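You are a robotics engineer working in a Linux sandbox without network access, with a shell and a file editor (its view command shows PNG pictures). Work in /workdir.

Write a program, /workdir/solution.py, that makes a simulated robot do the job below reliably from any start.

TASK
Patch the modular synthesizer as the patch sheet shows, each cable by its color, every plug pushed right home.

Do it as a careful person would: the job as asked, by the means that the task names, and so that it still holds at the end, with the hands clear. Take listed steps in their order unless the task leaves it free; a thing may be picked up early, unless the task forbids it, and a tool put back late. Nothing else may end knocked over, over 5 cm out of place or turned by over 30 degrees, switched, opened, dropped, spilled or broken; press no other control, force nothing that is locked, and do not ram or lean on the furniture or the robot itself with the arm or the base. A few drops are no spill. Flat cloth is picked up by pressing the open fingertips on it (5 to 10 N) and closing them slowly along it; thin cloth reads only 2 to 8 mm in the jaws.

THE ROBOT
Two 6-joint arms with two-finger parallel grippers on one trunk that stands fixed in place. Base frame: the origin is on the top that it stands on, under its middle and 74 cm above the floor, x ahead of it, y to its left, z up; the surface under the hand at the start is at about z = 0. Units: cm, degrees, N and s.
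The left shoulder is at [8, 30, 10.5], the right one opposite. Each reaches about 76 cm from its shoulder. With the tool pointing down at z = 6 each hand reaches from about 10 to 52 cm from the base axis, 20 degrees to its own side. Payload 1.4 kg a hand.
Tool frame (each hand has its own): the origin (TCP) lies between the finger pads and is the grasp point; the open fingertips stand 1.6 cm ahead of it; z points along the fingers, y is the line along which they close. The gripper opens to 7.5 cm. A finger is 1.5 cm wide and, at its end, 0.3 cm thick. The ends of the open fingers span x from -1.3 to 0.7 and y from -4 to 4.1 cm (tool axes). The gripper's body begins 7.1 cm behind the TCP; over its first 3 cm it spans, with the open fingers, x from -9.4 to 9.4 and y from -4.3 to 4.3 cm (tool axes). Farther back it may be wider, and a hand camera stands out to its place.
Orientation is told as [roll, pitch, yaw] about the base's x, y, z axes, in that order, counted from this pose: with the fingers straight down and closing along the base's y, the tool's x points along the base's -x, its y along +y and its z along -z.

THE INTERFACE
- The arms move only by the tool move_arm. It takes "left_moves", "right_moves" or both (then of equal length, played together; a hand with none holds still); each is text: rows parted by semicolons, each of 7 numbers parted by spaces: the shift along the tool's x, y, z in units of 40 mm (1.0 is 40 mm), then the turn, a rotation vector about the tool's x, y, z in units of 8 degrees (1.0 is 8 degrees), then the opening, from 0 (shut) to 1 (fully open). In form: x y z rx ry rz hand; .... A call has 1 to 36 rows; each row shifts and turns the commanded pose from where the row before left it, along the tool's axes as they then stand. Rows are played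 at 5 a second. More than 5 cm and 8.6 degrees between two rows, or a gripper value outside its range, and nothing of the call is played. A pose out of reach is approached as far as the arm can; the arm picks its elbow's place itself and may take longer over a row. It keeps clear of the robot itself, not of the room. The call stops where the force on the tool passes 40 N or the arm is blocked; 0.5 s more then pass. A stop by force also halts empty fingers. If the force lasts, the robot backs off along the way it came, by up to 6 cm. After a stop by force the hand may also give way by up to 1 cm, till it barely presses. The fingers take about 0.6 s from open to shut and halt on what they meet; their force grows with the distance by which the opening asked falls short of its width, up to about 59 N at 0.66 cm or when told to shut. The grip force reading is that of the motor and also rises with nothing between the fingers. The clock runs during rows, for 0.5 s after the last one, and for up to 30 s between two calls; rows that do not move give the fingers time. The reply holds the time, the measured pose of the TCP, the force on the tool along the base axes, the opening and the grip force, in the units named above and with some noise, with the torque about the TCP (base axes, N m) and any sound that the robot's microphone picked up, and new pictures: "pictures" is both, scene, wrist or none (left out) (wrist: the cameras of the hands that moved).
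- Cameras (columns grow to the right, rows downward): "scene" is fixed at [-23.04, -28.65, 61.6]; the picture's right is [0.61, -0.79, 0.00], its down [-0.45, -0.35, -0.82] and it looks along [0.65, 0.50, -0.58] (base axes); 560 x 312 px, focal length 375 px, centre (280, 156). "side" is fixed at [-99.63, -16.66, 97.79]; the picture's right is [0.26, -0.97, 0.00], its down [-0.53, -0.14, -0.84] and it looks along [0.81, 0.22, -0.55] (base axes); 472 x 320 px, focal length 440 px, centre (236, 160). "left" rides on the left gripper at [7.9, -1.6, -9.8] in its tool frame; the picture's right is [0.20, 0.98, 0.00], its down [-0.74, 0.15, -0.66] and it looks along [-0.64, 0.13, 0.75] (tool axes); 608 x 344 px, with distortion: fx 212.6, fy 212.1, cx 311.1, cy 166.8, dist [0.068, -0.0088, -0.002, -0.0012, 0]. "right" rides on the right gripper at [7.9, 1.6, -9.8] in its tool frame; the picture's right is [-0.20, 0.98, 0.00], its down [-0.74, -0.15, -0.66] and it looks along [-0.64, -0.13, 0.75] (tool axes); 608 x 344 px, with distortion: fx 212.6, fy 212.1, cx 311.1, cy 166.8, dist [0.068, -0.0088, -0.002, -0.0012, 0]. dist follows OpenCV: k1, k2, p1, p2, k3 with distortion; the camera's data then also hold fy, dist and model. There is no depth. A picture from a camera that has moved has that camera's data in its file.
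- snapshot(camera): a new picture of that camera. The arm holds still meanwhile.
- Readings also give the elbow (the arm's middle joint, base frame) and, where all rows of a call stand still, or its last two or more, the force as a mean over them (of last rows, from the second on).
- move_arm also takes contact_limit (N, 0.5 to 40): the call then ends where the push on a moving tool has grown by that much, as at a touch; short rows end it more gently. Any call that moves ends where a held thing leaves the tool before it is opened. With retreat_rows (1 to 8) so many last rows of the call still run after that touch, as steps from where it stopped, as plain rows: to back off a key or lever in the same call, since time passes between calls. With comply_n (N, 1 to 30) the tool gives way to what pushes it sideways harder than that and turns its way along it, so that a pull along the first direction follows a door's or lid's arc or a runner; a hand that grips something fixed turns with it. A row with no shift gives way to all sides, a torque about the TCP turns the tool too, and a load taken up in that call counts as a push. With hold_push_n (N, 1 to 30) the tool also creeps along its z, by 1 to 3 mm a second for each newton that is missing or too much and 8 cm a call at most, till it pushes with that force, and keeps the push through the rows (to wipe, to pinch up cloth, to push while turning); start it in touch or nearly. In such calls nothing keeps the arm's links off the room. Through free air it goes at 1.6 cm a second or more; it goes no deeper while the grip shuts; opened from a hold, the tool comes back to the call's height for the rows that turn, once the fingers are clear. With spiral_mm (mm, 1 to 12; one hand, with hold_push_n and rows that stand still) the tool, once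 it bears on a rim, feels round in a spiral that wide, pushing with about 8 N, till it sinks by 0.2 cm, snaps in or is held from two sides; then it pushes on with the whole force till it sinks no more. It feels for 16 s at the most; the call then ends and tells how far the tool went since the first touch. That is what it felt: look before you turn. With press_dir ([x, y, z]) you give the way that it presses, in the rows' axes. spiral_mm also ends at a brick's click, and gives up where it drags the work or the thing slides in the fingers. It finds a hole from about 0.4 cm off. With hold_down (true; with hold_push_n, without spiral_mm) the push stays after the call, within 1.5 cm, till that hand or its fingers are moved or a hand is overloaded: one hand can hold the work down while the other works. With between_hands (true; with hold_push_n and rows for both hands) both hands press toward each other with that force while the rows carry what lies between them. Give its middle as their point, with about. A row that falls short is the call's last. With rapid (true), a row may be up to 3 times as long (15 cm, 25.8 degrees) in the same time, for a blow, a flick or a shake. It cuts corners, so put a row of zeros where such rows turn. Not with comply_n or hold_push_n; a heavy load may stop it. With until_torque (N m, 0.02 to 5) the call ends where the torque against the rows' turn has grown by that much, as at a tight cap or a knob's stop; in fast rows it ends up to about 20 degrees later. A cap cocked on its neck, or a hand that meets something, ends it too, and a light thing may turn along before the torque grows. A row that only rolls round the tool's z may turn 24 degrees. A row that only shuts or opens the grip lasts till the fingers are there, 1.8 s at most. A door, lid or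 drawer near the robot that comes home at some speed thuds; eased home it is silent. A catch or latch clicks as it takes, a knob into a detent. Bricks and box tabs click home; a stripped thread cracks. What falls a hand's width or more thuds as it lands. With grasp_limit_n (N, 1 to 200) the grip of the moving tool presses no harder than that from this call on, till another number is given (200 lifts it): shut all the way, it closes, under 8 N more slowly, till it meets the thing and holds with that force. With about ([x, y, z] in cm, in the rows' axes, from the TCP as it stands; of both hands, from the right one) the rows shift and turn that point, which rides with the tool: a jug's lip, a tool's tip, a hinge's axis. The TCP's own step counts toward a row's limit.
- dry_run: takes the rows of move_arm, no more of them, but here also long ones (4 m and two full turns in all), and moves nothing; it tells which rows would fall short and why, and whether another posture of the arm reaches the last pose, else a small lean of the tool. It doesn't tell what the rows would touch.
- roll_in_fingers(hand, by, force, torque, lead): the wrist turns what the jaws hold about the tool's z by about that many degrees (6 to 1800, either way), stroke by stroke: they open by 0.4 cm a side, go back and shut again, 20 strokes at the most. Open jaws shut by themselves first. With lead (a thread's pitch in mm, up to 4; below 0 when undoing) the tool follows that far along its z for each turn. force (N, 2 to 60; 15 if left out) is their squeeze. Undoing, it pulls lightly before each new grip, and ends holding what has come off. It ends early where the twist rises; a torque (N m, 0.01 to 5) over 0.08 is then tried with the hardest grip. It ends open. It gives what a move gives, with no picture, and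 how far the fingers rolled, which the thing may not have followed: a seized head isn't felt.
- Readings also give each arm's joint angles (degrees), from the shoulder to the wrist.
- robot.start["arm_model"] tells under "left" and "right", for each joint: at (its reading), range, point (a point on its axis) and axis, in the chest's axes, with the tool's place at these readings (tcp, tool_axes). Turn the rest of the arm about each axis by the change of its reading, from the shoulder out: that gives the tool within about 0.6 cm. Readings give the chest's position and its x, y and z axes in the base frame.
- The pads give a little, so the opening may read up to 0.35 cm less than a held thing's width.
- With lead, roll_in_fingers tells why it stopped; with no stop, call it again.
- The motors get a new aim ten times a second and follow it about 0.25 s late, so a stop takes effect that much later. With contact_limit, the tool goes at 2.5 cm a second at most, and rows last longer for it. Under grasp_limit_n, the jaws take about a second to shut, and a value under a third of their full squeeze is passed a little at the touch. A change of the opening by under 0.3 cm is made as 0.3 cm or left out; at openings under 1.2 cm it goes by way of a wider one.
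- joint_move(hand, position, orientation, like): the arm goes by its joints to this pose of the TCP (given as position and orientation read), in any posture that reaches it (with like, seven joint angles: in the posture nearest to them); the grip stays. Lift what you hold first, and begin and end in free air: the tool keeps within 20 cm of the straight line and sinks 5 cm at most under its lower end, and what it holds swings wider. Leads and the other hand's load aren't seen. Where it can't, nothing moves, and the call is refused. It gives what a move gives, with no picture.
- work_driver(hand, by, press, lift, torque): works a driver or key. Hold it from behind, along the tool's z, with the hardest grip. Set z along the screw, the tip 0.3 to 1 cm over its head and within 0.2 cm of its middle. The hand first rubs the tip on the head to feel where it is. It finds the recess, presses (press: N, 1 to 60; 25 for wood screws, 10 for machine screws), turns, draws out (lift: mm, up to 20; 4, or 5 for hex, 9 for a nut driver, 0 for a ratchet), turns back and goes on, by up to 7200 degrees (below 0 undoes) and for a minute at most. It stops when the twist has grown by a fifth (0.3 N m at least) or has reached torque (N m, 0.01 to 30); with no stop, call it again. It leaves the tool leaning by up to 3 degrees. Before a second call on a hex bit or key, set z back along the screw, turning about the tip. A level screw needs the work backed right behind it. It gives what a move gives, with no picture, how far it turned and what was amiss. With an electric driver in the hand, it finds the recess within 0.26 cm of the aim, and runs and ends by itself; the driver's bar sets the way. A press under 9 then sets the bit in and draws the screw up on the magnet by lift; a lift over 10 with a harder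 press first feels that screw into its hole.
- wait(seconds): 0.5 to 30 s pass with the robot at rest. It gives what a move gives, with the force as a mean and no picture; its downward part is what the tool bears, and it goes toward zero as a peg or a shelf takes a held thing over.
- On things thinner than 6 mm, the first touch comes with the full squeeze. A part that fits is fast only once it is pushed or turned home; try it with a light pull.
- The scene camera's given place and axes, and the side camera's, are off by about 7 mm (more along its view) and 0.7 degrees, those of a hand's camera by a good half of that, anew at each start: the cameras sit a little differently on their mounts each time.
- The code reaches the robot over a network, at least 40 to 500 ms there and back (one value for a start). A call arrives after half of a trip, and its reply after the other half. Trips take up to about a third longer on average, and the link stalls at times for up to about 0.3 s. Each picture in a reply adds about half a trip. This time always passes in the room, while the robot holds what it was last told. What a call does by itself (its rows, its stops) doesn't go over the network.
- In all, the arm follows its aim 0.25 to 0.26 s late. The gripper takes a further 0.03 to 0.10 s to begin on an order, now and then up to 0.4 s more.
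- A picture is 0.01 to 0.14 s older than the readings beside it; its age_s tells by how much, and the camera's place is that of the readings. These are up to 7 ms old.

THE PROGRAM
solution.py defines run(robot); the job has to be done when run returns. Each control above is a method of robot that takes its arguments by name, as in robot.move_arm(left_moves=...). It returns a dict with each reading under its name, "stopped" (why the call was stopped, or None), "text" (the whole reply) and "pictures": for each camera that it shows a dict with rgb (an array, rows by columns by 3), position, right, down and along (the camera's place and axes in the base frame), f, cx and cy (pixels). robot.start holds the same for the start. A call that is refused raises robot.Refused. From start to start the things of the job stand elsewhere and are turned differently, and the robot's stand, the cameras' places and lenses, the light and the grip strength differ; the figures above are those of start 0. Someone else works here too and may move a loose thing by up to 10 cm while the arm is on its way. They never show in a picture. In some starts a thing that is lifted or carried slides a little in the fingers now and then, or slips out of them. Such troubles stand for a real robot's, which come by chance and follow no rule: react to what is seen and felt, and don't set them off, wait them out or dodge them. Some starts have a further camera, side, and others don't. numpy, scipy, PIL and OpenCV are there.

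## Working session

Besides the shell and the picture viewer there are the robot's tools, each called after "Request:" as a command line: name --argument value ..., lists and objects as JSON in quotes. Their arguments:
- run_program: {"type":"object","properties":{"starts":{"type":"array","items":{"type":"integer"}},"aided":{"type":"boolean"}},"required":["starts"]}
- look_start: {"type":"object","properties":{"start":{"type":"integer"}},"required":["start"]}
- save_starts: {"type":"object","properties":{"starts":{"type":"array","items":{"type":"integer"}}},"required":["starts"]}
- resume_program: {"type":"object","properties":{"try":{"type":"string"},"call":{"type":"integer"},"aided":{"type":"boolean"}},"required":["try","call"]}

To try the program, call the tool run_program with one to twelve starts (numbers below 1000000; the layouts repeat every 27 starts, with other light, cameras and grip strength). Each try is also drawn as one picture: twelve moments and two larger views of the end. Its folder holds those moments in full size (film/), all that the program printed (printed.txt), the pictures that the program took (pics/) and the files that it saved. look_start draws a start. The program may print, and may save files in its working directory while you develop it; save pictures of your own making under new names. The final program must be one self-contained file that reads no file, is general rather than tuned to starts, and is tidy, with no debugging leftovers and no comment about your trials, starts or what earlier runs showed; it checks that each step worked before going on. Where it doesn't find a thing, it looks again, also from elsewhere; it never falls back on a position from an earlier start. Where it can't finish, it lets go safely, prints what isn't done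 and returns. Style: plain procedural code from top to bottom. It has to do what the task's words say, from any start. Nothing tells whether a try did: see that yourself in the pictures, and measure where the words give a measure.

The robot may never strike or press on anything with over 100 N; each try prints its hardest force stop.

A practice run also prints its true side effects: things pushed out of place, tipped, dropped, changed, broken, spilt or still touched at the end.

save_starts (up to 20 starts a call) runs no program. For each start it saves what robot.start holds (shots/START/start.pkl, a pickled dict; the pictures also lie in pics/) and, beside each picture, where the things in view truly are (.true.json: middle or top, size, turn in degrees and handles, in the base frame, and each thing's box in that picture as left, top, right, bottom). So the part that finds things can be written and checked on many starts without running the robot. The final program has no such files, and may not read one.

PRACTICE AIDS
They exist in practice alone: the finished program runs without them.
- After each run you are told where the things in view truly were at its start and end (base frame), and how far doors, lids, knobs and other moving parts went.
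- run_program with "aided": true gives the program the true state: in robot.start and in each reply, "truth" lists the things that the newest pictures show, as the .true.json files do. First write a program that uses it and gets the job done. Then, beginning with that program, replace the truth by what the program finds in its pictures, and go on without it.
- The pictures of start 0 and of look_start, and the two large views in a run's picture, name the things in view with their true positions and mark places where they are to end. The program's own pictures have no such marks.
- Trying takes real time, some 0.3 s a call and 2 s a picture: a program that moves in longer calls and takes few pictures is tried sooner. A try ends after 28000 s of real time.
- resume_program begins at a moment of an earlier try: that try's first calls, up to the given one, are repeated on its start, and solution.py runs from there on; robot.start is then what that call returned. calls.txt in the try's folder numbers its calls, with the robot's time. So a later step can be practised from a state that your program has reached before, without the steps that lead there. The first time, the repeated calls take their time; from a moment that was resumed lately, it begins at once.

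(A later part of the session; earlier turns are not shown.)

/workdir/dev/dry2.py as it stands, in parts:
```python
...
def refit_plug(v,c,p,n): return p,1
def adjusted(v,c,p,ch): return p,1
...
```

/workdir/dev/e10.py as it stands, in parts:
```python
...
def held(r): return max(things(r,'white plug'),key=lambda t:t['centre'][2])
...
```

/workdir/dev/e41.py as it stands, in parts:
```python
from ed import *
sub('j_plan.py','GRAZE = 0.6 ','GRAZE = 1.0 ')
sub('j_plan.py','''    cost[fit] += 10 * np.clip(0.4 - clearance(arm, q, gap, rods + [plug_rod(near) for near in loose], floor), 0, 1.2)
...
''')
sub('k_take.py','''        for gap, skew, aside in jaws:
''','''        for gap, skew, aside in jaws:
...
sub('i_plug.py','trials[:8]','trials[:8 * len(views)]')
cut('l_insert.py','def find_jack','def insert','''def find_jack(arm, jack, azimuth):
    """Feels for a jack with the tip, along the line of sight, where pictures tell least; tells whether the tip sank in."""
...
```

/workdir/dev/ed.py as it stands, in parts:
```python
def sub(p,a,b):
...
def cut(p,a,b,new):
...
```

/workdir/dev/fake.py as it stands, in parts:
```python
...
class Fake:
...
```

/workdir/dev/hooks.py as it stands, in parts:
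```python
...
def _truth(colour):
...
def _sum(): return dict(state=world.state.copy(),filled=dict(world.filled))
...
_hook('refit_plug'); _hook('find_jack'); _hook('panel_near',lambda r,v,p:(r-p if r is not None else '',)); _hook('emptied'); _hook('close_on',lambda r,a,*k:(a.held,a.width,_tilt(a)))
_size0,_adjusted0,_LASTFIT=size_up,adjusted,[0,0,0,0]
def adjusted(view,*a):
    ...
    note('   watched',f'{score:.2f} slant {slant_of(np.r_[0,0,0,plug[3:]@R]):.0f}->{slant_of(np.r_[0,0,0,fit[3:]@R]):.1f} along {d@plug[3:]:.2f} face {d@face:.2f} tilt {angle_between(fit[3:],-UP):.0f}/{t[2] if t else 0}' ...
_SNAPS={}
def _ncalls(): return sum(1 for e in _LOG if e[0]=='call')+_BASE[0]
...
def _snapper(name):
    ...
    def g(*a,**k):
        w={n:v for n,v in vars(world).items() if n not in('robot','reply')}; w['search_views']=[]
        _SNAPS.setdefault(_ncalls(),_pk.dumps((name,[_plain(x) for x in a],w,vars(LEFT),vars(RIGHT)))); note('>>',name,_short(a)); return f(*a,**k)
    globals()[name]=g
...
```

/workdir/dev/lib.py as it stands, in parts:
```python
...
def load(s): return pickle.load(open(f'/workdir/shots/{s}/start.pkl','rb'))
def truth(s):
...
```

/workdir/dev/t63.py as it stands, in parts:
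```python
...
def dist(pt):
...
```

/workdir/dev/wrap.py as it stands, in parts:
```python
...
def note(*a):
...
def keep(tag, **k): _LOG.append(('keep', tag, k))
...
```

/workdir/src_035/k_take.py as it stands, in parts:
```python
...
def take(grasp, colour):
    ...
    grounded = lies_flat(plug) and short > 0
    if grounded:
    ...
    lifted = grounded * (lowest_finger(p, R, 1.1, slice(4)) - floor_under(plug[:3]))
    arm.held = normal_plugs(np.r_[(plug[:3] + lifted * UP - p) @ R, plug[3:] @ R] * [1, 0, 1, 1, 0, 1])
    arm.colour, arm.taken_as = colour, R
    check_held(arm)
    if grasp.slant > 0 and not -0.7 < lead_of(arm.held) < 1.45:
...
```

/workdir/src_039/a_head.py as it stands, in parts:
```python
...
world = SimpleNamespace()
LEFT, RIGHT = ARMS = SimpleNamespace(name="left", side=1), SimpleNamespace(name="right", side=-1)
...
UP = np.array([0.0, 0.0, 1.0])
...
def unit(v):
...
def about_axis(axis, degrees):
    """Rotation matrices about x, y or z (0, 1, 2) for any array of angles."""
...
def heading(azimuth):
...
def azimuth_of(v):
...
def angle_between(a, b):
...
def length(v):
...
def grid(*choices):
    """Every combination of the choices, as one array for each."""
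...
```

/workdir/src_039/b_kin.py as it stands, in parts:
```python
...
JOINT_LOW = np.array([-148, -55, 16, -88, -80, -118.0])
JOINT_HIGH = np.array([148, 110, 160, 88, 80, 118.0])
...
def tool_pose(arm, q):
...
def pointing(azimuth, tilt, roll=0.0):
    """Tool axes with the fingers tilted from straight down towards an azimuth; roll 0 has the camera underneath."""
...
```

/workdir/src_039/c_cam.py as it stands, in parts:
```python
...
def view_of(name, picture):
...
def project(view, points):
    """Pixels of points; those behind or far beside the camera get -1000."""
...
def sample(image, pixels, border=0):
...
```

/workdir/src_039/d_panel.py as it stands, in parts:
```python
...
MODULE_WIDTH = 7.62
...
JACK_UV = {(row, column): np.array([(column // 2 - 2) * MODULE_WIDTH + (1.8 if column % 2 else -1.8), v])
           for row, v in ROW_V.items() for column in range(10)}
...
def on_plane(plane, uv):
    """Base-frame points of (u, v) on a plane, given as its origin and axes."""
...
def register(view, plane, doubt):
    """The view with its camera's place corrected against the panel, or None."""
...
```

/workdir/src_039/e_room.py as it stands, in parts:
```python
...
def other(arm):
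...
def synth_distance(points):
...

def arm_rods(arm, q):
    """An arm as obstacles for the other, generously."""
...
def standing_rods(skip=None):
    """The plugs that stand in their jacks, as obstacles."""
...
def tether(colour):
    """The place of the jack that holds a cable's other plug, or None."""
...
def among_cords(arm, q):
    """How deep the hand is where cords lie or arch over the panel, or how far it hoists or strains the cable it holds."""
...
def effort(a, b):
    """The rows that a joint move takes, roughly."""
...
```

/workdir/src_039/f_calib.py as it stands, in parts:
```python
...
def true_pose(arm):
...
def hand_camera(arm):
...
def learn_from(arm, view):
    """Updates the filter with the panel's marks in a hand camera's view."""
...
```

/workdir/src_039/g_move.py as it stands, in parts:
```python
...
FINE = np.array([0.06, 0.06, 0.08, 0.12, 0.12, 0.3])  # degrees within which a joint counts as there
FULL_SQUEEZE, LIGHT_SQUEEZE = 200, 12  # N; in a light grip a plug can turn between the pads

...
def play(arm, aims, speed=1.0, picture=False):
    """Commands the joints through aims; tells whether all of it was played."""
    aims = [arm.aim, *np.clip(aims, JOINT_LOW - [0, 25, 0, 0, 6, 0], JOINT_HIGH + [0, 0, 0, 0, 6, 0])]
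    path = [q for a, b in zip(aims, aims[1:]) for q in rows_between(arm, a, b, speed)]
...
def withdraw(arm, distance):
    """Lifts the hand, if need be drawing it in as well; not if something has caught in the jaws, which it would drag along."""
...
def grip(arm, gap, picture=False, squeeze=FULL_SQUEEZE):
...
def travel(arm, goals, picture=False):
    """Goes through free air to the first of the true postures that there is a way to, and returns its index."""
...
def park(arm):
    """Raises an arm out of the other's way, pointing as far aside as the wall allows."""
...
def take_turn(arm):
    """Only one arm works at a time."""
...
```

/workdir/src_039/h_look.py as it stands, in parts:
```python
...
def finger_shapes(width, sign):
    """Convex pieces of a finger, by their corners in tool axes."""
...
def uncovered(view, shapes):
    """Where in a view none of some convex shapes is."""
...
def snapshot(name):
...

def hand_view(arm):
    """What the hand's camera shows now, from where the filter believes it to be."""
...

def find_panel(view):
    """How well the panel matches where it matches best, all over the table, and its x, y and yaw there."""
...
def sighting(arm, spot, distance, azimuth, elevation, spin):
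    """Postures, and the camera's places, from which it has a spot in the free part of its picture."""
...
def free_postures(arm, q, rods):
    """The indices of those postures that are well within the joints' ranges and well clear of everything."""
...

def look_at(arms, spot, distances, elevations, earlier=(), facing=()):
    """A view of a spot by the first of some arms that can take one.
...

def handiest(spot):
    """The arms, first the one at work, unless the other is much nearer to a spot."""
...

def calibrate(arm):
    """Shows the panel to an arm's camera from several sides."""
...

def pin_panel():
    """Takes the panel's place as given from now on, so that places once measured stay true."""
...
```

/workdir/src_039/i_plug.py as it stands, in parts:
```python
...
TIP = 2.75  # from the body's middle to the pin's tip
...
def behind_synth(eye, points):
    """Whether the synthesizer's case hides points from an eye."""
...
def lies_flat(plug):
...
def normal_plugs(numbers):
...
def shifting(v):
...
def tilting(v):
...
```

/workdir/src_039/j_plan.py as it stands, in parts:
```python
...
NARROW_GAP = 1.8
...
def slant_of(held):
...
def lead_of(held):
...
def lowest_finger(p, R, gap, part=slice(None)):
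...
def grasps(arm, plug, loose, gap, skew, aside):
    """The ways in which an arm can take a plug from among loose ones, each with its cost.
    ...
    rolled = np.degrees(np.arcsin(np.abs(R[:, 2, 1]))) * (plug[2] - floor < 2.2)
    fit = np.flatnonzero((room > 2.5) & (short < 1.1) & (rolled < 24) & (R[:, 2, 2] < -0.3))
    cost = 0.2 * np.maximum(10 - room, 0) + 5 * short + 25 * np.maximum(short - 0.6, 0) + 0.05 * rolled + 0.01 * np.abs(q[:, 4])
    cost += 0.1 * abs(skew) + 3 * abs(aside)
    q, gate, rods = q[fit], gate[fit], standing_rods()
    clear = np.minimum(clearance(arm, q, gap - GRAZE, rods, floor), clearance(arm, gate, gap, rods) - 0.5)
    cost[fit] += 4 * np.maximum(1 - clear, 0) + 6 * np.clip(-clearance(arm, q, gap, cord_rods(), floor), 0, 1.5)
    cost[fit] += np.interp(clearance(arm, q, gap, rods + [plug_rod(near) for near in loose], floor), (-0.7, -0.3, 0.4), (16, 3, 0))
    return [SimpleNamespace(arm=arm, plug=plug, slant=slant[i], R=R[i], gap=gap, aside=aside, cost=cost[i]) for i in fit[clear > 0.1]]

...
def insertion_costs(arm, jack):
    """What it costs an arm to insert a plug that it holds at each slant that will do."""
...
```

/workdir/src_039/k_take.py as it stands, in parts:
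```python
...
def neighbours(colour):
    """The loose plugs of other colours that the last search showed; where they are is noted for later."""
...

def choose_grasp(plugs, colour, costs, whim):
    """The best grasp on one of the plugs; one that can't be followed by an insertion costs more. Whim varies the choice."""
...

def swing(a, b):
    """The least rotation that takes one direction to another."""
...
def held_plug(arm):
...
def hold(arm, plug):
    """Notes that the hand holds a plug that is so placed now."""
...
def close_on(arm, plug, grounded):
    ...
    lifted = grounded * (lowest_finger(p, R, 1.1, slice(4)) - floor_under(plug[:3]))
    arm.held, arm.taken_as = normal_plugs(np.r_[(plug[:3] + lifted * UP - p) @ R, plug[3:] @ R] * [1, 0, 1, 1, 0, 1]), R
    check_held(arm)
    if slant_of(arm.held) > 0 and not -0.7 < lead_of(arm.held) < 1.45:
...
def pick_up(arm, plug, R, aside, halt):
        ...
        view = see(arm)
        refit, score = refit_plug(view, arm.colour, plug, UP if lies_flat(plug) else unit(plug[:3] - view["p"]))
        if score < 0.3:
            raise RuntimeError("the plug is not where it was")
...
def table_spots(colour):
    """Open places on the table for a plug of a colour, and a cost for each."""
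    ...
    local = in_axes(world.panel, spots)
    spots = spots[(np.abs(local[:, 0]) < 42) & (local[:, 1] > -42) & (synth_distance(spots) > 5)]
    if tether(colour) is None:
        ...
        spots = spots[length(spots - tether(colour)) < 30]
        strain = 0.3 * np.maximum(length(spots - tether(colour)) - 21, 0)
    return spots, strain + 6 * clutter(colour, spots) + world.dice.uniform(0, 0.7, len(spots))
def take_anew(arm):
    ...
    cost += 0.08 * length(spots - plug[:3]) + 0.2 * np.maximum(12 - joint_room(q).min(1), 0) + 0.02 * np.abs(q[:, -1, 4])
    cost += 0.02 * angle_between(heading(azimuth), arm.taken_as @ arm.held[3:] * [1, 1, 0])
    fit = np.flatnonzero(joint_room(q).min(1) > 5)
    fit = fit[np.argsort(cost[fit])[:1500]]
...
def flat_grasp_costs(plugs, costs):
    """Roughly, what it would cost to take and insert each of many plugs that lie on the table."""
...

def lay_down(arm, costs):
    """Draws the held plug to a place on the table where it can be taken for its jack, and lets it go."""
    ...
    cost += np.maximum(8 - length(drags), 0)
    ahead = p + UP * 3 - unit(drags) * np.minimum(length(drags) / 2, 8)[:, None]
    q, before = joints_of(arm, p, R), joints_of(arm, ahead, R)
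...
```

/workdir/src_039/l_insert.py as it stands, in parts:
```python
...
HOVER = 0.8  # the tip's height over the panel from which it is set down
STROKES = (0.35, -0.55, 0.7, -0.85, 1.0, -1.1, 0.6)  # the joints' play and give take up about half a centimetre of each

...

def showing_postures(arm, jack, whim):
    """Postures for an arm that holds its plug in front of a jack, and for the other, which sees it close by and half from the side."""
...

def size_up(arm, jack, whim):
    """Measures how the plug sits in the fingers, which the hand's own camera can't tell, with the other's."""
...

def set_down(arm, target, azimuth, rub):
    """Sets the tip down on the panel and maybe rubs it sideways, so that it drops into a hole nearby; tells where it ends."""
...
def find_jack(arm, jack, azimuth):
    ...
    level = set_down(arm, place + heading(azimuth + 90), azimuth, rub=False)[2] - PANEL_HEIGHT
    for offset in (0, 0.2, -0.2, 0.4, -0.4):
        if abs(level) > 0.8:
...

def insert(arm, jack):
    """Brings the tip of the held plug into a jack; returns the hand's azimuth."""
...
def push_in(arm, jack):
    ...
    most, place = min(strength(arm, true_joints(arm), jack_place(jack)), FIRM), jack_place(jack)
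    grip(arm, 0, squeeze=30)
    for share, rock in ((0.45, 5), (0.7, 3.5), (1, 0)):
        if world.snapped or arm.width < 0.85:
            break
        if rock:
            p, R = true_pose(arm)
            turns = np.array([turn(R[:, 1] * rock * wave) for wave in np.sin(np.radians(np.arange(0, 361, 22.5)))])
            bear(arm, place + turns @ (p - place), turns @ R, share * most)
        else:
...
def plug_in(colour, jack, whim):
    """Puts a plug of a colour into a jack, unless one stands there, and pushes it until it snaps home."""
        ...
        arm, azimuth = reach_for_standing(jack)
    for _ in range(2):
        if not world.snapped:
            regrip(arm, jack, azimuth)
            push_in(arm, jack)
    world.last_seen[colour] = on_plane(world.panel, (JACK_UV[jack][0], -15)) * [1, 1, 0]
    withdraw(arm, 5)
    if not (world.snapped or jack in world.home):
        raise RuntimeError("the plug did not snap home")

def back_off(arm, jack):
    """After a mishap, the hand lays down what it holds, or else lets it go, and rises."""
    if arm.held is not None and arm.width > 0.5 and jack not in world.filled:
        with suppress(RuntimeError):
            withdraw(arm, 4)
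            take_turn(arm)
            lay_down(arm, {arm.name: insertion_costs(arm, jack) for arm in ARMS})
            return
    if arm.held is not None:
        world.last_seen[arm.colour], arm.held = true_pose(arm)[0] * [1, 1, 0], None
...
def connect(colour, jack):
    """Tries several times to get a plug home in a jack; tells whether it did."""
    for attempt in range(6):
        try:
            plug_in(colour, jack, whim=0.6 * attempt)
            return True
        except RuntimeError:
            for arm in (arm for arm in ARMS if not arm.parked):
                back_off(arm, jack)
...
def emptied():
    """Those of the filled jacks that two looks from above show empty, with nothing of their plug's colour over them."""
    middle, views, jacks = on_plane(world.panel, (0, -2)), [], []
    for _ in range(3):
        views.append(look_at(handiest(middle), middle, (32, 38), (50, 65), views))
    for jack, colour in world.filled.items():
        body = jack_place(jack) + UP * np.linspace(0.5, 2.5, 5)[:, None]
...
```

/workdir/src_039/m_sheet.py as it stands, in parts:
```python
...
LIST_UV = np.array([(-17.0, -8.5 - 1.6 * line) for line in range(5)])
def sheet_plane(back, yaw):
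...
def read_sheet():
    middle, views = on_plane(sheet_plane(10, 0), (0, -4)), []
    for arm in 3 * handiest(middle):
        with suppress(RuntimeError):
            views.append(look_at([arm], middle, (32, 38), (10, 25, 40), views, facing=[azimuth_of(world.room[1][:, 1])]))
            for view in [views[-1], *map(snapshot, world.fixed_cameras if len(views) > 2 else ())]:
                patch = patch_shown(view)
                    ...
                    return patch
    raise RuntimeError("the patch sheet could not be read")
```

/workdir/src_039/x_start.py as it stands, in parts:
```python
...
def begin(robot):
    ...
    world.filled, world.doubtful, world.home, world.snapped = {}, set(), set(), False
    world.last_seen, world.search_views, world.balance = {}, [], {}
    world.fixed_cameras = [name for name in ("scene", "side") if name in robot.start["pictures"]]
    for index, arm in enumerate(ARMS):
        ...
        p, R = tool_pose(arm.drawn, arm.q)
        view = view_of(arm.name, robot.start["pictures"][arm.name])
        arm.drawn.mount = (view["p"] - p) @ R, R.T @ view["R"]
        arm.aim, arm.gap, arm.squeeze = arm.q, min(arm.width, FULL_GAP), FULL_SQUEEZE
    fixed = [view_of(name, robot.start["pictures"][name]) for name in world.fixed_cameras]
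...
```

```bash
cd /workdir/dev && cat > e40.py <<'EOF'
from ed import sub, cut
# A, B: looking
cut('h_look.py','def hand_view(arm):','def find_panel(view):','''def in_tool(arm, view):
    """A hand camera's view in the tool's axes, free where the hand itself is not."""
    view = dict(view, p=arm.mount[0], R=arm.mount[1])
    palm = np.column_stack(grid((-4, 1.2), np.linspace(-4.7, 4.7, 7), (-6.0, -8.5)))
    return dict(view, free=uncovered(view, [palm, *finger_shapes(arm.width, 1), *finger_shapes(arm.width, -1)]))


def hand_view(arm):
    """What the hand's camera shows now, from where the filter believes it to be."""
    picture = world.reply["pictures"].get(arm.name)
    return dict(in_tool(arm, view_of(arm.name, picture) if picture else snapshot(arm.name)), **hand_camera(arm))


def see(arm):
    """The hand camera's view; where it shows the panel, the calibration is brought up to date with it."""
    view = hand_view(arm)
    fitted = register(view, world.panel, (0.5, 1.0) if arm.calibrated else (3, 5))
    if fitted is None:
        return view
    along = fitted["marks"][0][:, 0]
    if not arm.calibrated and min(-along.min(), along.max()) < 1.6 * MODULE_WIDTH:
        return view  # the modules look alike, so at first only a match of both outer ones counts
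    learn_from(arm, fitted)
    arm.calibrated = True
    return dict(fitted, **hand_camera(arm))


''')
cut('h_look.py','def look_at(','def handiest(','''def unseen_share(arm, q, spots):
    """For each posture, the share of some spots that the hand's camera doesn't have well within its picture."""
    view, (p, R) = in_tool(arm, arm.first_view), tool_pose(arm, q)
    inner = cv2.erode(view["free"], np.ones((31, 31), np.uint8), borderValue=0)
    return 1 - sample(inner, project(view, (spots - p[:, None]) @ R)).mean(1)


def look_at(arms, spots, distances, elevations, earlier=(), facing=()):
    """A view of one spot or several by the first of some arms that can take one.

    If it can be done, it is from another side than the earlier views, and faces one of some azimuths.
    """
    spots = np.atleast_2d(spots)
    spot, spins = spots.mean(0), np.arange(0, 360, 30 if len(spots) == 1 else 15)
    for arm in arms:
        distance, elevation, swerve, spin = grid(distances, elevations, np.arange(0, 360, 30), spins)
        q, places = sighting(arm, spot, distance, azimuth_of(spot - arm.base) + swerve, elevation, spin)
        fit = free_postures(arm, q, standing_rods())
        if len(fit):
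            break
    else:
        raise RuntimeError("found no place to look from")
    q, places = q[fit], places[fit]
    cost = 0.3 * effort(q, arm.q) + among_cords(arm, q) + 0.4 * length(places - spot)
    cost += 30 * behind_synth(spot + UP, places) + 60 * unseen_share(arm, q, spots) + world.dice.uniform(0, 1, len(q))
    for view in earlier:
        cost += 0.5 * np.maximum(40 - angle_between(places - spot, view["p"] - spot), 0)
    if len(facing):
        cost += 0.3 * angle_between((spot - places)[:, None] * [1, 1, 0], heading(np.array(facing))).min(1)
    take_turn(arm)
    travel(arm, q[np.argsort(cost)[:12]], picture=True)
    return see(arm)


''')
cut('h_look.py','def calibrate(arm):','def pin_panel','''def all_jacks():
    return on_plane(world.panel, list(JACK_UV.values()))


def calibrate(arm):
    """Shows the panel to an arm's camera from several sides."""
    views = []
    for u in (0, -6, 6, 0, -6, 6, 0):
        if arm.calibrated:
            views.append(look_at([arm], on_plane(world.panel, (u, -2)), (22, 28, 36), (35, 50, 70), views))
        else:
            views.append(look_at([arm], all_jacks(), (32, 38, 44), (50, 65), views))
        if sum("marks" in view for view in views) == 3:
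            return
    raise RuntimeError("the panel is not to be seen")


''')
sub('x_start.py','''        view = view_of(arm.name, robot.start["pictures"][arm.name])
        arm.drawn.mount = (view["p"] - p) @ R, R.T @ view["R"]
''','''        arm.first_view = view_of(arm.name, robot.start["pictures"][arm.name])
        arm.drawn.mount = (arm.first_view["p"] - p) @ R, R.T @ arm.first_view["R"]
''')
sub('m_sheet.py','''    middle, views = on_plane(sheet_plane(10, 0), (0, -4)), []
    for arm in 3 * handiest(middle):
        with suppress(RuntimeError):
            views.append(look_at([arm], middle, (32, 38), (10, 25, 40), views, facing=[azimuth_of(world.room[1][:, 1])]))
''','''    spots = on_plane(sheet_plane(10, 0), np.column_stack(grid(np.linspace(-21, 21, 7), (-15, -9, -3, 3))))
    views, facing = [], [azimuth_of(world.room[1][:, 1])]
    for arm in 4 * handiest(spots.mean(0)):
        with suppress(RuntimeError):
            views.append(look_at([arm], spots, (32, 38, 44), (10, 25, 40), views, facing))
''')
sub('m_sheet.py','''could not be read")
''','''could not be read")


''')
sub('l_insert.py','''    middle, views, jacks = on_plane(world.panel, (0, -2)), [], []
    for _ in range(3):
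        views.append(look_at(handiest(middle), middle, (32, 38), (50, 65), views))
''','''    views, jacks = [], []
    for _ in range(3):
        views.append(look_at(handiest(world.panel[0]), all_jacks(), (32, 38), (50, 65), views))
''')
# C, J
sub('e_room.py','''def arm_rods(arm, q):''','''def foot_distance(points):
    """Distance to the nearer of the arms' feet, from which the robot keeps its tools."""
    return np.minimum(*(length(points - arm.drawn.base * [1, 1, 0]) for arm in ARMS))


def arm_rods(arm, q):''')
sub('j_plan.py','''    fit = np.flatnonzero((room > 2.5) & (short < 1.1) & (rolled < 24) & (R[:, 2, 2] < -0.3))
''','''    fit = np.flatnonzero((room > 2.5) & (short < 1.1) & (rolled < 24) & (R[:, 2, 2] < -0.3) & (foot_distance(p) > 11))
''')
sub('j_plan.py','''    cost += 0.1 * abs(skew) + 3 * abs(aside)
''','''    cost += 0.1 * abs(skew) + 3 * abs(aside) + 4 * np.maximum(16 - foot_distance(p), 0)
''')
sub('j_plan.py','''    cost[fit] += 4 * np.maximum(1 - clear, 0) + 6 * np.clip(''','''    cost[fit] += np.interp(clear, (-0.6, 0, 0.1, 1), (45, 30, 3.6, 0))
    cost[fit] += 6 * np.clip(''')
sub('j_plan.py','fit[clear > 0.1]]','fit[clear > -0.6]]')
cut('k_take.py','def choose_grasp(','def swing(','''def repetition(grasp):
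    """A cost for a grasp on a plug that was tried before and still lies there, the more so if it is much the same."""
    return sum(4 + 6 * (tried.arm is grasp.arm and tried.R[:, 2] @ grasp.R[:, 2] > 0.94)
               for tried in world.tried if math.dist(tried.plug[:3], grasp.plug[:3]) < 2.5)


def choose_grasp(plugs, colour, costs, whim):
    """The best grasp on one of the plugs; one that can't be followed by an insertion costs more. Whim varies the choice."""
    options, detour, around = [], 14 if tether(colour) is None else 25, plugs + neighbours(colour)
    for arm, plug in product(ARMS, plugs):
        loose = [near for near in around if 0.8 < length(near[:3] - plug[:3]) < 15]
        wide = 3.0 if lies_flat(plug) else 3.8
        jaws = [(wide, skew, 0) for skew in range(-60, 61, 20)] + [(NARROW_GAP, 0, aside) for aside in (-0.45, 0, 0.45)]
        for gap, skew, aside in jaws:
            bias = 2 * (gap < wide) + world.dice.uniform(0, 4 * whim)
            for grasp in grasps(arm, plug, loose, gap, skew, aside):
                onward = costs[arm.name].get(grasp.slant, detour + 0.03 * angle_between(grasp.R[:, 2], -UP))
                options.append((grasp.cost + onward + repetition(grasp) + bias + world.dice.uniform(0, whim), grasp))
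    if not options:
        raise RuntimeError("the plug is out of reach")
    world.tried.append(min(options, key=lambda option: option[0])[1])
    return world.tried[-1]


''')
sub('x_start.py','''    world.last_seen, world.search_views, world.balance = {}, [], {}
''','''    world.last_seen, world.search_views, world.balance, world.tried, world.mishaps = {}, [], {}, [], 0
''')
sub('k_take.py','''& (synth_distance(spots) > 5)]''','''& (synth_distance(spots) > 5) & (foot_distance(spots) > 16)]''')
# D
sub('k_take.py','strain = 0.3 * np.maximum(length(spots - tether(colour)) - 21, 0)','strain = 0.5 * np.maximum(length(spots - tether(colour)) - 19, 0)')
sub('k_take.py','''    cost += 0.02 * angle_between(heading(azimuth), arm.taken_as @ arm.held[3:] * [1, 1, 0])
''','''    cost += 0.02 * angle_between(heading(azimuth), heading(arm.taken_towards))
    if tether(arm.colour) is not None:  # with its cord in a bow, the plug lies still when it is let go
        cost += 0.12 * np.abs(angle_between(heading(azimuth), (spots - tether(arm.colour)) * [1, 1, 0]) - 50)
''')
sub('k_take.py','''        refit, score = refit_plug(view, arm.colour, plug, UP if lies_flat(plug) else unit(plug[:3] - view["p"]))
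''','''        normal = UP if lies_flat(plug) else unit(plug[:3] - view["p"])
        refit, score = refit_plug(view, arm.colour, plug, normal)
        for slide in (-1.5, 1.5):
            slid, better = refit_plug(view, arm.colour, plug + shifting(slide * plug[3:]), normal)
            if better > score + 0.05:
                refit, score = slid, better
''')
# G
sub('k_take.py','''    arm.held, arm.taken_as = normal_plugs(np.r_[(plug[:3] + lifted * UP - p) @ R, plug[3:] @ R] * [1, 0, 1, 1, 0, 1]), R
''','''    arm.held = normal_plugs(np.r_[(plug[:3] + lifted * UP - p) @ R, plug[3:] @ R] * [1, 0, 1, 1, 0, 1])
    arm.taken_towards = azimuth_of(plug[3:])
''')
cut('k_take.py','def lay_down(','    ahead = p + UP * 3','''def level_axes(held, azimuth):
    """Tool axes that have a held plug as nearly level as the table allows, with its pin towards an azimuth."""
    slant = slant_of(held)
    if slant > 0:
        return pointing(azimuth, np.clip(90 - slant, -45, 28), 180)
    return pointing(azimuth, np.clip(90 + slant, -28, 45))


def lay_down(arm, costs):
    """Draws the held plug to a place on the table where it can be taken for its jack, and lets it go."""
    plug, colour, (spots, cost) = held_plug(arm), arm.colour, table_spots(arm.colour)
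    index, twist = grid(range(len(spots)), (0, -40, 40))
    spots, cost = spots[index.astype(int)], cost[index.astype(int)]
    drags = (spots - plug[:3]) * [1, 1, 0]
    swerve = (azimuth_of(drags) - arm.taken_towards + 180) % 360 - 180
    azimuth = arm.taken_towards + swerve * (1 - np.exp(-length(drags) / 12)) + twist
    R = level_axes(arm.held, azimuth)
    p = spots - R @ arm.held[:3]
    p[:, 2] -= np.minimum(lowest_finger(p, R, 1.2), (p + R @ (arm.held[:3] + TIP * arm.held[3:]))[:, 2]) - 0.5
    cost += flat_grasp_costs(np.hstack([spots, heading(azimuth)]), costs) + 0.06 * length(drags)
    cost += 0.015 * np.abs(swerve) + 0.06 * np.abs(twist) + np.maximum(8 - length(drags), 0)
''')
sub('l_insert.py','''    if arm.held is not None and arm.width > 0.5 and jack not in world.filled:
        with suppress(RuntimeError):
            withdraw(arm, 4)
            take_turn(arm)
            lay_down(arm, {arm.name: insertion_costs(arm, jack) for arm in ARMS})
            return
''','''    for _ in range(2):
        if arm.held is not None and arm.width > 0.5 and jack not in world.filled:
            with suppress(RuntimeError):
                withdraw(arm, 4)
                take_turn(arm)
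                lay_down(arm, {each.name: insertion_costs(each, jack) for each in ARMS})
                return
''')
# E
cut('l_insert.py','def size_up(','def set_down(','''def seen_in_fingers(arm, view):
    """The held plug as the other hand's view shows it, and how well it fits there."""
    (p, R), plug, free = true_pose(arm), held_plug(arm), view["free"]
    near = finger_shapes(arm.width, np.sign((view["p"] - p) @ R[:, 1]))
    fit, way, face = plug, plug[3:], np.cross(plug[3:], R[:, 1])
    for spread in (0.6, 0.25):
        view["free"] = free * uncovered(view, [p + AT_ODDS * (fit - plug)[:3] + shape @ R.T for shape in near])
        changes = spread * np.array([shifting(way), shifting(face), tilting(face / 3)])
        fit, score = adjusted(view, arm.colour, fit, changes)
    odds = AT_ODDS * (fit[:3] - plug[:3] - lead_of(arm.held) * (fit[3:] - way))
    return fit - shifting((odds @ way) * way + np.clip(odds @ face, -0.45, 0.45) * face), score


def size_up(arm, jack, whim):
    """Measures how the plug sits in the fingers, which the hand's own camera can't tell, with the other's."""
    helper = other(arm)
    for attempt, enough in enumerate((0.45, 0.33, 0.21)):
        posture, look = showing_postures(arm, jack, whim + 6 * attempt)
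        travel(arm, [posture])
        if arm.width < 0.85:
            raise RuntimeError("the plug has slipped")
        helper.parked, helper.gap = False, 0.3
        travel(helper, [look], picture=True)
        view = hand_view(helper)
        park(helper)
        plug, score = seen_in_fingers(arm, view)
        if score > enough:
            hold(arm, plug)
            return
    raise RuntimeError("the plug is not to be seen in the fingers")


''')
sub('l_insert.py','''STROKES = (''','''AT_ODDS = 0.7  # so much of a shift that one hand sees in the other comes from the errors of their calibrations
STROKES = (''')
# F
sub('l_insert.py','''def showing_postures(''','''def read_height(arm):
    """The tip's height by the readings alone, which a new calibration doesn't change."""
    p, R = tool_pose(arm.drawn, arm.q)
    return p[2] + R[2] @ (arm.held[:3] + TIP * arm.held[3:])


def showing_postures(''')
cut('l_insert.py','    for offset in (0, 0.2, -0.2, 0.4, -0.4):','def insert(','''    on_panel = read_height(arm)
    for offset in (0, 0.27, -0.27, 0, 0.55, -0.55):
        if abs(level) > 0.8:
            break
        miss = set_down(arm, place + (offset - 0.1) * heading(azimuth) + level * UP, azimuth, rub=True) - place
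        sunk = on_panel - read_height(arm)
        if sunk < 0.2:
            level, on_panel = miss[2], read_height(arm)
        elif abs(miss @ heading(azimuth + 90)) < 0.35:
            hold(arm, np.r_[place + UP * (TIP - sunk), -UP])
            return True
    return False


''')
sub('l_insert.py','''    grip(arm, 0, squeeze=30)
    for share, rock in ((0.45, 5), (0.7, 3.5), (1, 0)):
        if world.snapped or arm.width < 0.85:
            break
        if rock:
            p, R = true_pose(arm)
''','''    grip(arm, 0, squeeze=30)
    start = true_pose(arm)[0]
    for share, rock in ((0.45, 5), (0.7, 3.5), (1, 0)):
        p, R = true_pose(arm)
        if world.snapped or arm.width < 0.85 or length((p - start)[:2]) > 2:
            break
        if rock:
''')
# I
sub('g_move.py','*np.clip(aims, JOINT_LOW - [0, 25, 0, 0, 6, 0], JOINT_HIGH + [0, 0, 0, 0, 6, 0])]','*np.clip(aims, AIM_LOW, AIM_HIGH)]')
sub('g_move.py','FULL_SQUEEZE, LIGHT','AIM_LOW, AIM_HIGH = JOINT_LOW + [0, -25, 0, 1.5, -6, 1.5], JOINT_HIGH + [0, 0, 0, -1.5, 6, -1.5]\nFULL_SQUEEZE, LIGHT')
# L
sub('l_insert.py','''    for attempt in range(6):
        try:
            plug_in(colour, jack, whim=0.6 * attempt)
            return True
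        except RuntimeError:
''','''    for attempt in range(6 if world.mishaps < 30 else 1):
        try:
            plug_in(colour, jack, whim=0.6 * attempt)
            return True
        except RuntimeError:
            world.mishaps += 1
''')
EOF
python3 e40.py && cd .. && python3 dev/build.py final && cat dev/lib.py && cat dev/dry2.py && cat dev/shows.py
```

```text
2012 lines
import glob,pickle,json,time,sys
import numpy as np
np.set_printoptions(suppress=True,linewidth=200,precision=2)
for f in sorted(glob.glob('/workdir/src/[a-y]_*.py')): exec(compile(open(f).read(),f,'exec'))
from sheet import montage
def load(s): return pickle.load(open(f'/workdir/shots/{s}/start.pkl','rb'))
def truth(s):
    T={}
    for f in glob.glob(f'/workdir/shots/{s}/pics/*true.json'):
        for t in json.load(open(f))['things']: T[t['name'],tuple(t['centre'])]=t
    return list(T.values())
def show(ims,cols=3,scale=1,labels=None): cv2.imwrite('/workdir/view/m.png',montage([i[...,::-1] if i.ndim==3 else np.dstack([i]*3) for i in ims],cols,scale,labels))
def runlog(d):
    """calls of a logged run, with pictures loaded lazily"""
    import os
    d=d if d.startswith('/') else glob.glob(f'/workdir/runs/{d}*')[0]
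    L=pickle.load(open(d+'/log.pkl','rb')); files=sorted(f for f in glob.glob(d+'/pics/*.png') if not os.path.basename(f).startswith('000'))
    files.sort(key=lambda f:int(os.path.basename(f).split('_')[0])); k=0
    for e in L:
        if e[0]=='call':
            for n,p in e[3].get('pictures',{}).items():
                assert files[k].endswith(n+'.png'),(files[k],n); p['file']=files[k]; k+=1
    return L
def withrgb(p): return p if 'rgb' in p else dict(p,rgb=cv2.imread(p['file'])[...,::-1])
def replay(name,upto=10**9):
    """runs the filter over a logged run; yields (call number, view, reply)"""
    L=runlog(name); begin(Fake(L[0][1])); n=0
    for e in L[1:]:
        if e[0]!='call': continue
        n+=1; r=e[3]
        if n>upto: return
        if 'clock' in r:
            before=[a.q for a in ARMS]; take_reply(dict(r,pictures={}))
            for a,b in zip(ARMS,before): a.way=np.clip(a.way+(a.q-b)/0.3,-1,1)
        for a in ARMS:
            if a.name in r.get('pictures',{}):
                world.reply['pictures']={a.name:withrgb(r['pictures'][a.name])}; yield n,a,r
exec(open('/workdir/dev/fake.py').read())
def draw_plug(im,view,plug,col=(255,0,255),k=1,off=(0,0)):
    a,_=outline_pixels(view,plug[None],0.)
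    for p in np.vstack([a[0],project(view,(plug[:3]+TIP*plug[3:])[None])]): cv2.circle(im,tuple(np.round((p-off+.5)*k*8-4).astype(int).tolist()),8,col,-1,cv2.LINE_AA,3)
def crop_plug(view,plugs,half=45,k=3,gain=1):
    c=np.clip(np.round(project(view,plugs[0][None,:3])[0]).astype(int),half,np.array(view['grey'].shape[::-1])-half)-half
    im=cv2.resize(np.uint8(255*(view['rgb'][c[1]:c[1]+2*half,c[0]:c[0]+2*half]/255.)**(1/gain)),None,fx=k,fy=k,interpolation=cv2.INTER_CUBIC)
    for p,col in zip(plugs,((255,0,255),(0,255,255),(0,255,0))): draw_plug(im,view,p,col,k,c)
    return im
def loadview(v,f):
    rgb=np.ascontiguousarray(cv2.imread(f)[...,::-1]); return dict(v,rgb=rgb,grey=rgb.astype(np.float32).mean(2))
def snap(run,call):
    name,a,w,l,r=pickle.loads(pickle.load(open(f'/workdir/runs/{run}/snaps.pkl','rb'))[call]); vars(world).update(w); vars(LEFT).update(l); vars(RIGHT).update(r); return a
"""crash check of the handling code with a blind kinematic robot: dry2.py START NCHARS"""
import sys,pickle,os,json,glob
os.makedirs('/tmp/dry',exist_ok=True); os.chdir('/tmp/dry')
exec(open('/workdir/solution.py').read()); exec(open('/workdir/dev/fake.py').read())
st=pickle.load(open(f'/workdir/shots/{sys.argv[1]}/start.pkl','rb'))
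T=[t for f in glob.glob(f'/workdir/shots/{sys.argv[1]}/pics/*true.json') for t in json.load(open(f))['things']]
def calibrate(arm): take_turn(arm)
def read_sheet(): return [('yellow',[('out',0),('in',2)]),('red',[('out',2),('in',4)]),('green',[('out',1),('in',6)]),('blue',[('out',4),('in',8)]),('white',[('out',6),('in',9)])]
def locate(c):
    P={tuple(t['centre']):np.r_[t['centre'],heading(t['yaw']-90)] for t in T if t['name']==c+' plug'}
    return list(P.values()) or [np.r_[25,0,.6,-1,0,0.]]
def refit_plug(v,c,p,n): return p,1
def adjusted(v,c,p,ch): return p,1
def see(arm): return hand_view(arm)
_fj=find_jack
def find_jack(*a): _fj(*a); return world.dice.random()<.8
_rep=Fake.rep
def rep(s):
    r=_rep(s); r['heard']='snap' if world.dice.random()<.1 else None; return r
Fake.rep=rep
run(Fake(st)); print(open('notes.txt').read()[-int(sys.argv[2]):])
"""shows.py RUN [first] [count]: crops of the show views with prior (magenta) and fit (cyan)"""
exec(open('/workdir/dev/lib.py').read())
def shows(run):
    L=runlog(run); last=None
    for e in L[1:]:
        if e[0]=='call':
            for n,p in e[3].get('pictures',{}).items():
                if n in('left','right'): last=p
        if e[0]=='keep' and e[1]=='watched':
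            k=e[2]; v=loadview(k['view'],last['file']); v['free']=np.unpackbits(k['own'])[:v['grey'].size].reshape(v['grey'].shape)
            yield k,v
if __name__=='__main__' and len(sys.argv)>1:
    ims=[];labs=[]
    for run,a,n in zip(*[iter(sys.argv[1:])]*3):
        for k,v in [x for x in shows(run) if x[0]['n']>=int(a)][:int(n)]:
            ims.append(crop_plug(v,[k['plug'],k['fit']],half=55,k=3,gain=1.3)); labs.append(f"{run[-2:]} {k['n']} {k['score']:.2f}")
    show(ims,4,1,labs)
```

```bash
cd /workdir/dev && python3 - <<'EOF'
s=open('hooks.py').read()
i=s.index('_size0,_adjusted0'); j=s.index('_SNAPS={}')
s=s[:i]+'''_size0,_fingers0=size_up,seen_in_fingers
def size_up(arm,*a):
    try: return _size0(arm,*a)
    except RuntimeError as e: note('size_up RAISED',e); raise
def seen_in_fingers(arm,view):
    plug=held_plug(arm); base=view['free']; fit,score=_fingers0(arm,view)
    T=_truth(arm.colour); t=min(T,key=lambda t:length(np.array(t[0])-fit[:3])) if T else None; p,R=true_pose(arm)
    keep('watched',n=_ncalls(),view={k:view[k] for k in('name','p','R','lens')},own=np.packbits(base),pose=(p,R),width=arm.width,plug=plug,held=arm.held,fit=fit,score=score,truth=t,colour=arm.colour,arm=arm.name,balance=dict(world.balance),**_sum())
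    face=np.cross(plug[3:],R[:,1]); d=fit[:3]-plug[:3]
    note('   watched',f'{score:.2f} slant {slant_of(np.r_[0,0,0,plug[3:]@R]):.0f}->{slant_of(np.r_[0,0,0,fit[3:]@R]):.1f} along {d@plug[3:]:.2f} face {d@face:.2f} tilt {angle_between(fit[3:],-UP):.0f}/{t[2] if t else 0}')
    return fit,score
'''+s[j:]
s=s.replace("w['search_views']=[]","w['search_views']=[]; w['tried']=[]").replace("w,vars(LEFT),vars(RIGHT))","w,*[dict(vars(x),first_view=dict(lens=x.first_view['lens'],grey=np.zeros((344,608),bool))) for x in ARMS])")
open('hooks.py','w').write(s)
EOF
cat fake.py; ls ../shots | tr '\n' ' '; python3 - <<'EOF'
import json,glob
print([t for t in json.load(open(glob.glob('/workdir/shots/19/pics/*scene*true.json')[0]))['things'] if 'plug' not in t['name']])
EOF
```

```text
# kinematic stand-in for dry checks
class Fake:
    class Refused(Exception): pass
    def __init__(s,st):
        s.start=st; s.P={h:(np.array(st[h+'_position']),Rotation.from_euler('xyz',st[h+'_orientation'],degrees=True).as_matrix()@TOOL_DOWN) for h in ("left","right")}; s.w={h:7.49 for h in ("left","right")}; s.t=0; s.n=0
    def rep(s):
        r=dict(s.start); r['text']=''; r['clock']=s.t; s.n+=1
        for h,(p,R) in s.P.items():
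            r[h+'_position']=p; r[h+'_orientation']=Rotation.from_matrix(R@TOOL_DOWN).as_euler('xyz',degrees=True); r[h+'_grip_width']=s.w[h]
        return r
    def dry_run(s,**k): return {"text":"(dry)"}
    def snapshot(s,camera): return {'pictures':s.start['pictures']}
    def move_arm(s,pictures=None,**k):
        for a,t in ((a,t) for a,t in k.items() if a.endswith("_moves")):
            h=a.split('_')[0]; p,R=s.P[h]; rows=t.split(';'); assert len(rows)<=36
            for row in rows:
                v=np.array(row.split(),float); assert length(v[:3])*4<=5 and length(v[3:6])*8<=8.6
                p,R=p+R@v[:3]*4,R@turn(v[3:6]*8); s.t+=.2; s.w[h]=max(v[6]*7.5,1.08)
            s.P[h]=p,R; s.t+=.5
        return s.rep()
    def joint_move(s,hand,position,orientation,like): return s.rep()
0 1 10 11 12 13 14 15 16 17 18 19 2 20 21 22 23 24 25 26 27 28 29 3 30 31 32 33 34 35 36 37 38 39 4 5 6 7 8 9 [{'name': 'yellow patch cable', 'centre': [25.1, 1.7, 0.4], 'corners': [[27.7, 9.3, 0.3], [19.1, -5.1, 0.6], [22.7, -7.0, 0.6], [29.8, 8.0, 0.8]], 'top_z': 0.8, 'box': [313, 119, 358, 132]}, {'name': 'red patch cable', 'centre': [8.9, 3.5, 0.3], 'corners': [[7.4, 10.7, 0.2], [6.3, -4.4, 0.6], [9.8, -6.0, 0.6], [10.3, 10.9, 0.2]], 'top_z': 0.6, 'box': [303, 89, 342, 103]}, {'name': 'green patch cable', 'centre': [24.6, 8.7, 0.3], 'corners': [[14.4, 6.7, 0.6], [15.0, 4.9, 0.6], [33.4, 9.8, 0.2], [32.9, 12.2, 0.2]], 'top_z': 0.6, 'box': [332, 103, 370, 138]}, {'name': 'blue patch cable', 'centre': [67.7, -42.3, 0.3], 'corners': [[58.9, -44.3, 0.6], [60.4, -47.7, 0.6], [75.2, -40.6, 0.2], [74.1, -38.1, 0.2]], 'top_z': 0.6, 'box': [232, 250, 279, 303]}, {'name': 'white patch cable', 'centre': [52.3, -35.2, 0.3], 'corners': [[43.4, -36.4, 0.6], [44.6, -40.0, 0.6], [59.6, -33.6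, 0.2], [58.3, -30.9, 0.2]], 'top_z': 0.6, 'box': [244, 197, 284, 242]}, {'name': 'modular synthesizer', 'centre': [46.8, -10.6, 3.2], 'size': [40.6, 13.6, 6.4], 'yaw': -49.0, 'tilt': 0, 'foot_top_z': [0.0, 6.4], 'box': [282, 126, 373, 245]}, {'name': 'patch sheet', 'centre': [59.8, 1.6, 13.3], 'size': [42.0, 15.8, 26.5], 'yaw': -45.0, 'tilt': 0, 'foot_top_z': [0.0, 26.5], 'box': [334, 115, 452, 279]}]
```

```bash
cd /workdir/dev && cat > t74.py <<'EOF'
exec(open('/workdir/dev/lib.py').read())
import sys
_un=unseen_share; _tr=travel; LAST={}
def see(arm):
    v=in_tool(arm,arm.first_view); p,R=true_pose(arm)
    LAST['v']=(v,p,R); return dict(hand_view(arm))
for s in range(int(sys.argv[1]),int(sys.argv[2])):
    st=load(s); begin(Fake(st)); T=truth(s); sh=[t for t in T if t['name']=='patch sheet'][0]
    axes=about_axis(2,sh['yaw'])@about_axis(0,60); plane=(np.array(sh['centre'])+axes[:,1]*6,axes)
    need=on_plane(plane,np.vstack([list(JACK_UV.values()),LIST_UV]))
    out=[]; t0=time.time()
    for arm in sorted(ARMS, key=lambda arm: -length(arm.base - world.panel[0])):
        try:
            look_at([arm],all_jacks(),(32,38,44),(50,65)); v,p,R=LAST['v']; out.append(f"{arm.name[0]}{sample(v['free'],project(v,(all_jacks()-p)@R)[None]).mean():.2f}")
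        except RuntimeError as e: out.append(arm.name[0]+' X')
    spots = on_plane(sheet_plane(10, 0), np.column_stack(grid(np.linspace(-21, 21, 7), (-15, -9, -3, 3))))
    views, facing = [], [azimuth_of(world.room[1][:, 1])]
    for arm in (2*handiest(spots.mean(0)))[:3]:
        try:
            views.append(look_at([arm], spots, (32, 38, 44), (10, 25, 40), views, facing)); v,p,R=LAST['v']
            c=views[-1]['p']; out.append(f"| {arm.name[0]}{sample(v['free'],project(v,(need-p)@R)[None]).mean():.2f} d{length(c-plane[0]):.0f} a{angle_between(c-plane[0],axes[:,2]):.0f}")
        except RuntimeError as e: out.append('| '+arm.name[0]+' X')
    print(s,*out,f'{time.time()-t0:.0f}s',flush=True)
EOF
(timeout 560 python3 t74.py 0 14 > /tmp/a.txt 2>&1 &); timeout 560 python3 t74.py 14 27 > /tmp/b.txt 2>&1; sleep 15; cat /tmp/a.txt /tmp/b.txt | cut -c1-200
```

```text
Traceback (most recent call last):
  File "/workdir/dev/t74.py", line 8, in <module>
    st=load(s); begin(Fake(st)); T=truth(s); sh=[t for t in T if t['name']=='patch sheet'][0]
                                                ~~~~~~~~~~~~~~~~~~~~~~~~~~~~~~~~~~~~~~~~~~^^^
IndexError: list index out of range
14 l1.00 r1.00 | r0.92 d40 a30 | l1.00 d44 a40 | r1.00 d43 a10 0s
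Traceback (most recent call last):
  File "/workdir/dev/t74.py", line 8, in <module>
    st=load(s); begin(Fake(st)); T=truth(s); sh=[t for t in T if t['name']=='patch sheet'][0]
                                                ~~~~~~~~~~~~~~~~~~~~~~~~~~~~~~~~~~~~~~~~~~^^^
IndexError: list index out of range
```

```bash
cd /workdir/dev && sed -i "s/sh=\[t for t in T if t\['name'\]=='patch sheet'\]\[0\]/sh=([t for t in T if t['name']=='patch sheet']+[dict(centre=(sheet_plane(10,0)[0]-6*sheet_plane(10,0)[1][:,1]),yaw=world.state[2],guess=1)])[0]/; s/print(s,\*out/print(s,'?'*('guess' in sh),*out/" t74.py && timeout 560 python3 t74.py 0 27 2>&1 | cut -c1-200
```

```text
0 ? r1.00 l1.00 | l1.00 d40 a30 | r0.88 d37 a35 | l1.00 d43 a14 0s
1 ? l1.00 r1.00 | r1.00 d43 a10 | l1.00 d37 a37 | r0.84 d40 a32 0s
2 ? l1.00 r0.90 | r0.96 d45 a14 | l0.96 d44 a44 | r0.88 d40 a29 0s
3 ? l1.00 r1.00 | r0.92 d46 a28 | l1.00 d37 a39 | r1.00 d43 a8 0s
4  r1.00 l1.00 | l1.00 d44 a30 | r0.96 d41 a36 | l0.96 d44 a13 0s
5 ? r0.95 l1.00 | l1.00 d46 a28 | r1.00 d45 a59 | l0.92 d45 a55 0s
6  l1.00 r1.00 | r0.96 d49 a30 | l0.96 d38 a38 | r1.00 d46 a11 0s
7 ? l0.95 r1.00 | r0.88 d46 a27 | l0.92 d45 a58 | r1.00 d45 a56 0s
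8 ? l0.95 r1.00 | r0.88 d40 a29 | l0.80 d33 a59 | r0.92 d45 a24 0s
9 ? l1.00 r1.00 | r1.00 d43 a10 | l0.96 d44 a41 | r0.92 d40 a30 0s
10 ? l1.00 r1.00 | r0.92 d45 a13 | l0.84 d40 a48 | r0.92 d46 a27 0s
11 ? r1.00 l1.00 | l1.00 d46 a28 | r0.88 d37 a34 | l1.00 d43 a16 0s
12 ? l1.00 r1.00 | r0.84 d40 a30 | l0.96 d37 a32 | r1.00 d43 a15 0s
13 ? l1.00 r1.00 | r0.92 d46 a28 | l0.96 d44 a44 | r1.00 d43 a7 0s
14  l1.00 r1.00 | r0.92 d40 a30 | l1.00 d44 a40 | r1.00 d43 a10 0s
15 ? l1.00 r1.00 | r1.00 d43 a11 | l1.00 d44 a39 | r0.96 d46 a29 0s
16  l1.00 r1.00 | r0.92 d49 a33 | l0.96 d33 a26 | r0.88 d40 a20 0s
17 ? l1.00 r1.00 | r0.88 d46 a28 | l0.88 d37 a29 | r1.00 d43 a16 0s
18 ? l1.00 r1.00 | r0.88 d46 a28 | l0.84 d45 a61 | r0.92 d45 a22 0s
19  l1.00 r1.00 | r0.84 d41 a31 | l0.96 d37 a33 | r1.00 d44 a12 0s
20 ? l1.00 r1.00 | r0.92 d45 a13 | l0.84 d40 a49 | r0.92 d46 a27 0s
21 ? r0.95 l1.00 | l1.00 d46 a27 | r1.00 d45 a58 | l0.92 d45 a56 0s
22 ? l1.00 r1.00 | r0.84 d40 a30 | l0.96 d37 a34 | r1.00 d43 a15 0s
23  r1.00 l1.00 | l1.00 d46 a28 | r0.92 d36 a32 | l1.00 d44 a18 0s
24  r1.00 l1.00 | l1.00 d43 a29 | r1.00 d36 a29 | l0.84 d41 a18 0s
25  l1.00 r1.00 | r0.96 d46 a13 | l0.96 d49 a49 | r0.96 d48 a27 0s
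26 ? l1.00 r1.00 | r1.00 d43 a13 | l0.96 d37 a34 | r0.84 d40 a31 0s
```

```bash
cd /workdir/dev && sed -i 's/60 \* unseen_share/200 * unseen_share/' ../src/h_look.py && timeout 560 python3 t74.py 0 27 2>&1 | cut -c1-200 | awk 'NR%2==1 || /0\.[0-9]/'
```

```text
0 ? r1.00 l1.00 | l1.00 d40 a30 | r1.00 d42 a59 | l1.00 d46 a31 0s
1 ? l1.00 r1.00 | r0.96 d46 a29 | l1.00 d41 a61 | r0.88 d46 a31 0s
2 ? l1.00 r0.90 | r0.96 d45 a14 | l0.96 d44 a44 | r0.88 d40 a29 0s
3 ? l1.00 r1.00 | r0.92 d46 a28 | l1.00 d41 a62 | r0.92 d45 a21 0s
4  r1.00 l1.00 | l1.00 d48 a32 | r0.92 d46 a57 | l0.92 d48 a17 0s
5 ? r1.00 l1.00 | l1.00 d46 a28 | r1.00 d45 a59 | l0.92 d45 a55 0s
6  l1.00 r1.00 | r0.96 d49 a30 | l0.96 d40 a56 | r0.96 d46 a18 0s
7 ? l1.00 r1.00 | r0.88 d46 a27 | l0.92 d45 a58 | r1.00 d45 a56 0s
8 ? l1.00 r1.00 | r0.88 d46 a27 | l0.92 d45 a59 | r1.00 d45 a55 0s
9 ? l1.00 r1.00 | r1.00 d43 a10 | l1.00 d36 a59 | r0.88 d46 a31 0s
10 ? l1.00 r1.00 | r0.92 d45 a13 | l0.96 d46 a48 | r0.92 d46 a27 0s
11 ? r1.00 l1.00 | l1.00 d46 a28 | r1.00 d42 a58 | l0.92 d46 a32 0s
12 ? l1.00 r1.00 | r0.84 d40 a30 | l0.96 d42 a55 | r1.00 d46 a32 0s
13 ? l1.00 r1.00 | r0.92 d46 a28 | l1.00 d41 a63 | r0.92 d45 a22 0s
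14  l1.00 r1.00 | r0.96 d46 a29 | l1.00 d41 a59 | r0.92 d44 a20 1s
15 ? l1.00 r1.00 | r1.00 d43 a11 | l1.00 d42 a57 | r0.88 d46 a31 0s
16  l1.00 r1.00 | r0.92 d49 a33 | l1.00 d36 a54 | r0.92 d44 a14 0s
17 ? l1.00 r1.00 | r0.88 d46 a28 | l0.92 d36 a53 | r1.00 d46 a33 0s
18 ? l1.00 r1.00 | r0.88 d46 a28 | l0.84 d45 a61 | r1.00 d45 a53 0s
19  l1.00 r1.00 | r0.84 d41 a31 | l0.96 d36 a56 | r1.00 d47 a30 0s
20 ? l1.00 r1.00 | r0.92 d45 a13 | l0.96 d46 a49 | r0.92 d46 a27 1s
21 ? r1.00 l1.00 | l1.00 d46 a27 | r1.00 d45 a58 | l0.92 d45 a56 0s
22 ? l1.00 r1.00 | r0.88 d46 a29 | l1.00 d42 a58 | r1.00 d46 a32 0s
23  r1.00 l1.00 | l1.00 d46 a28 | r0.92 d40 a57 | l0.96 d47 a33 0s
24  r1.00 l1.00 | l1.00 d51 a33 | r0.76 d38 a55 | l1.00 d43 a29 0s
25  l1.00 r1.00 | r0.96 d48 a27 | l0.88 d48 a71 | r0.96 d46 a13 0s
26 ? l1.00 r1.00 | r0.96 d46 a30 | l1.00 d42 a57 | r1.00 d45 a17 0s
```

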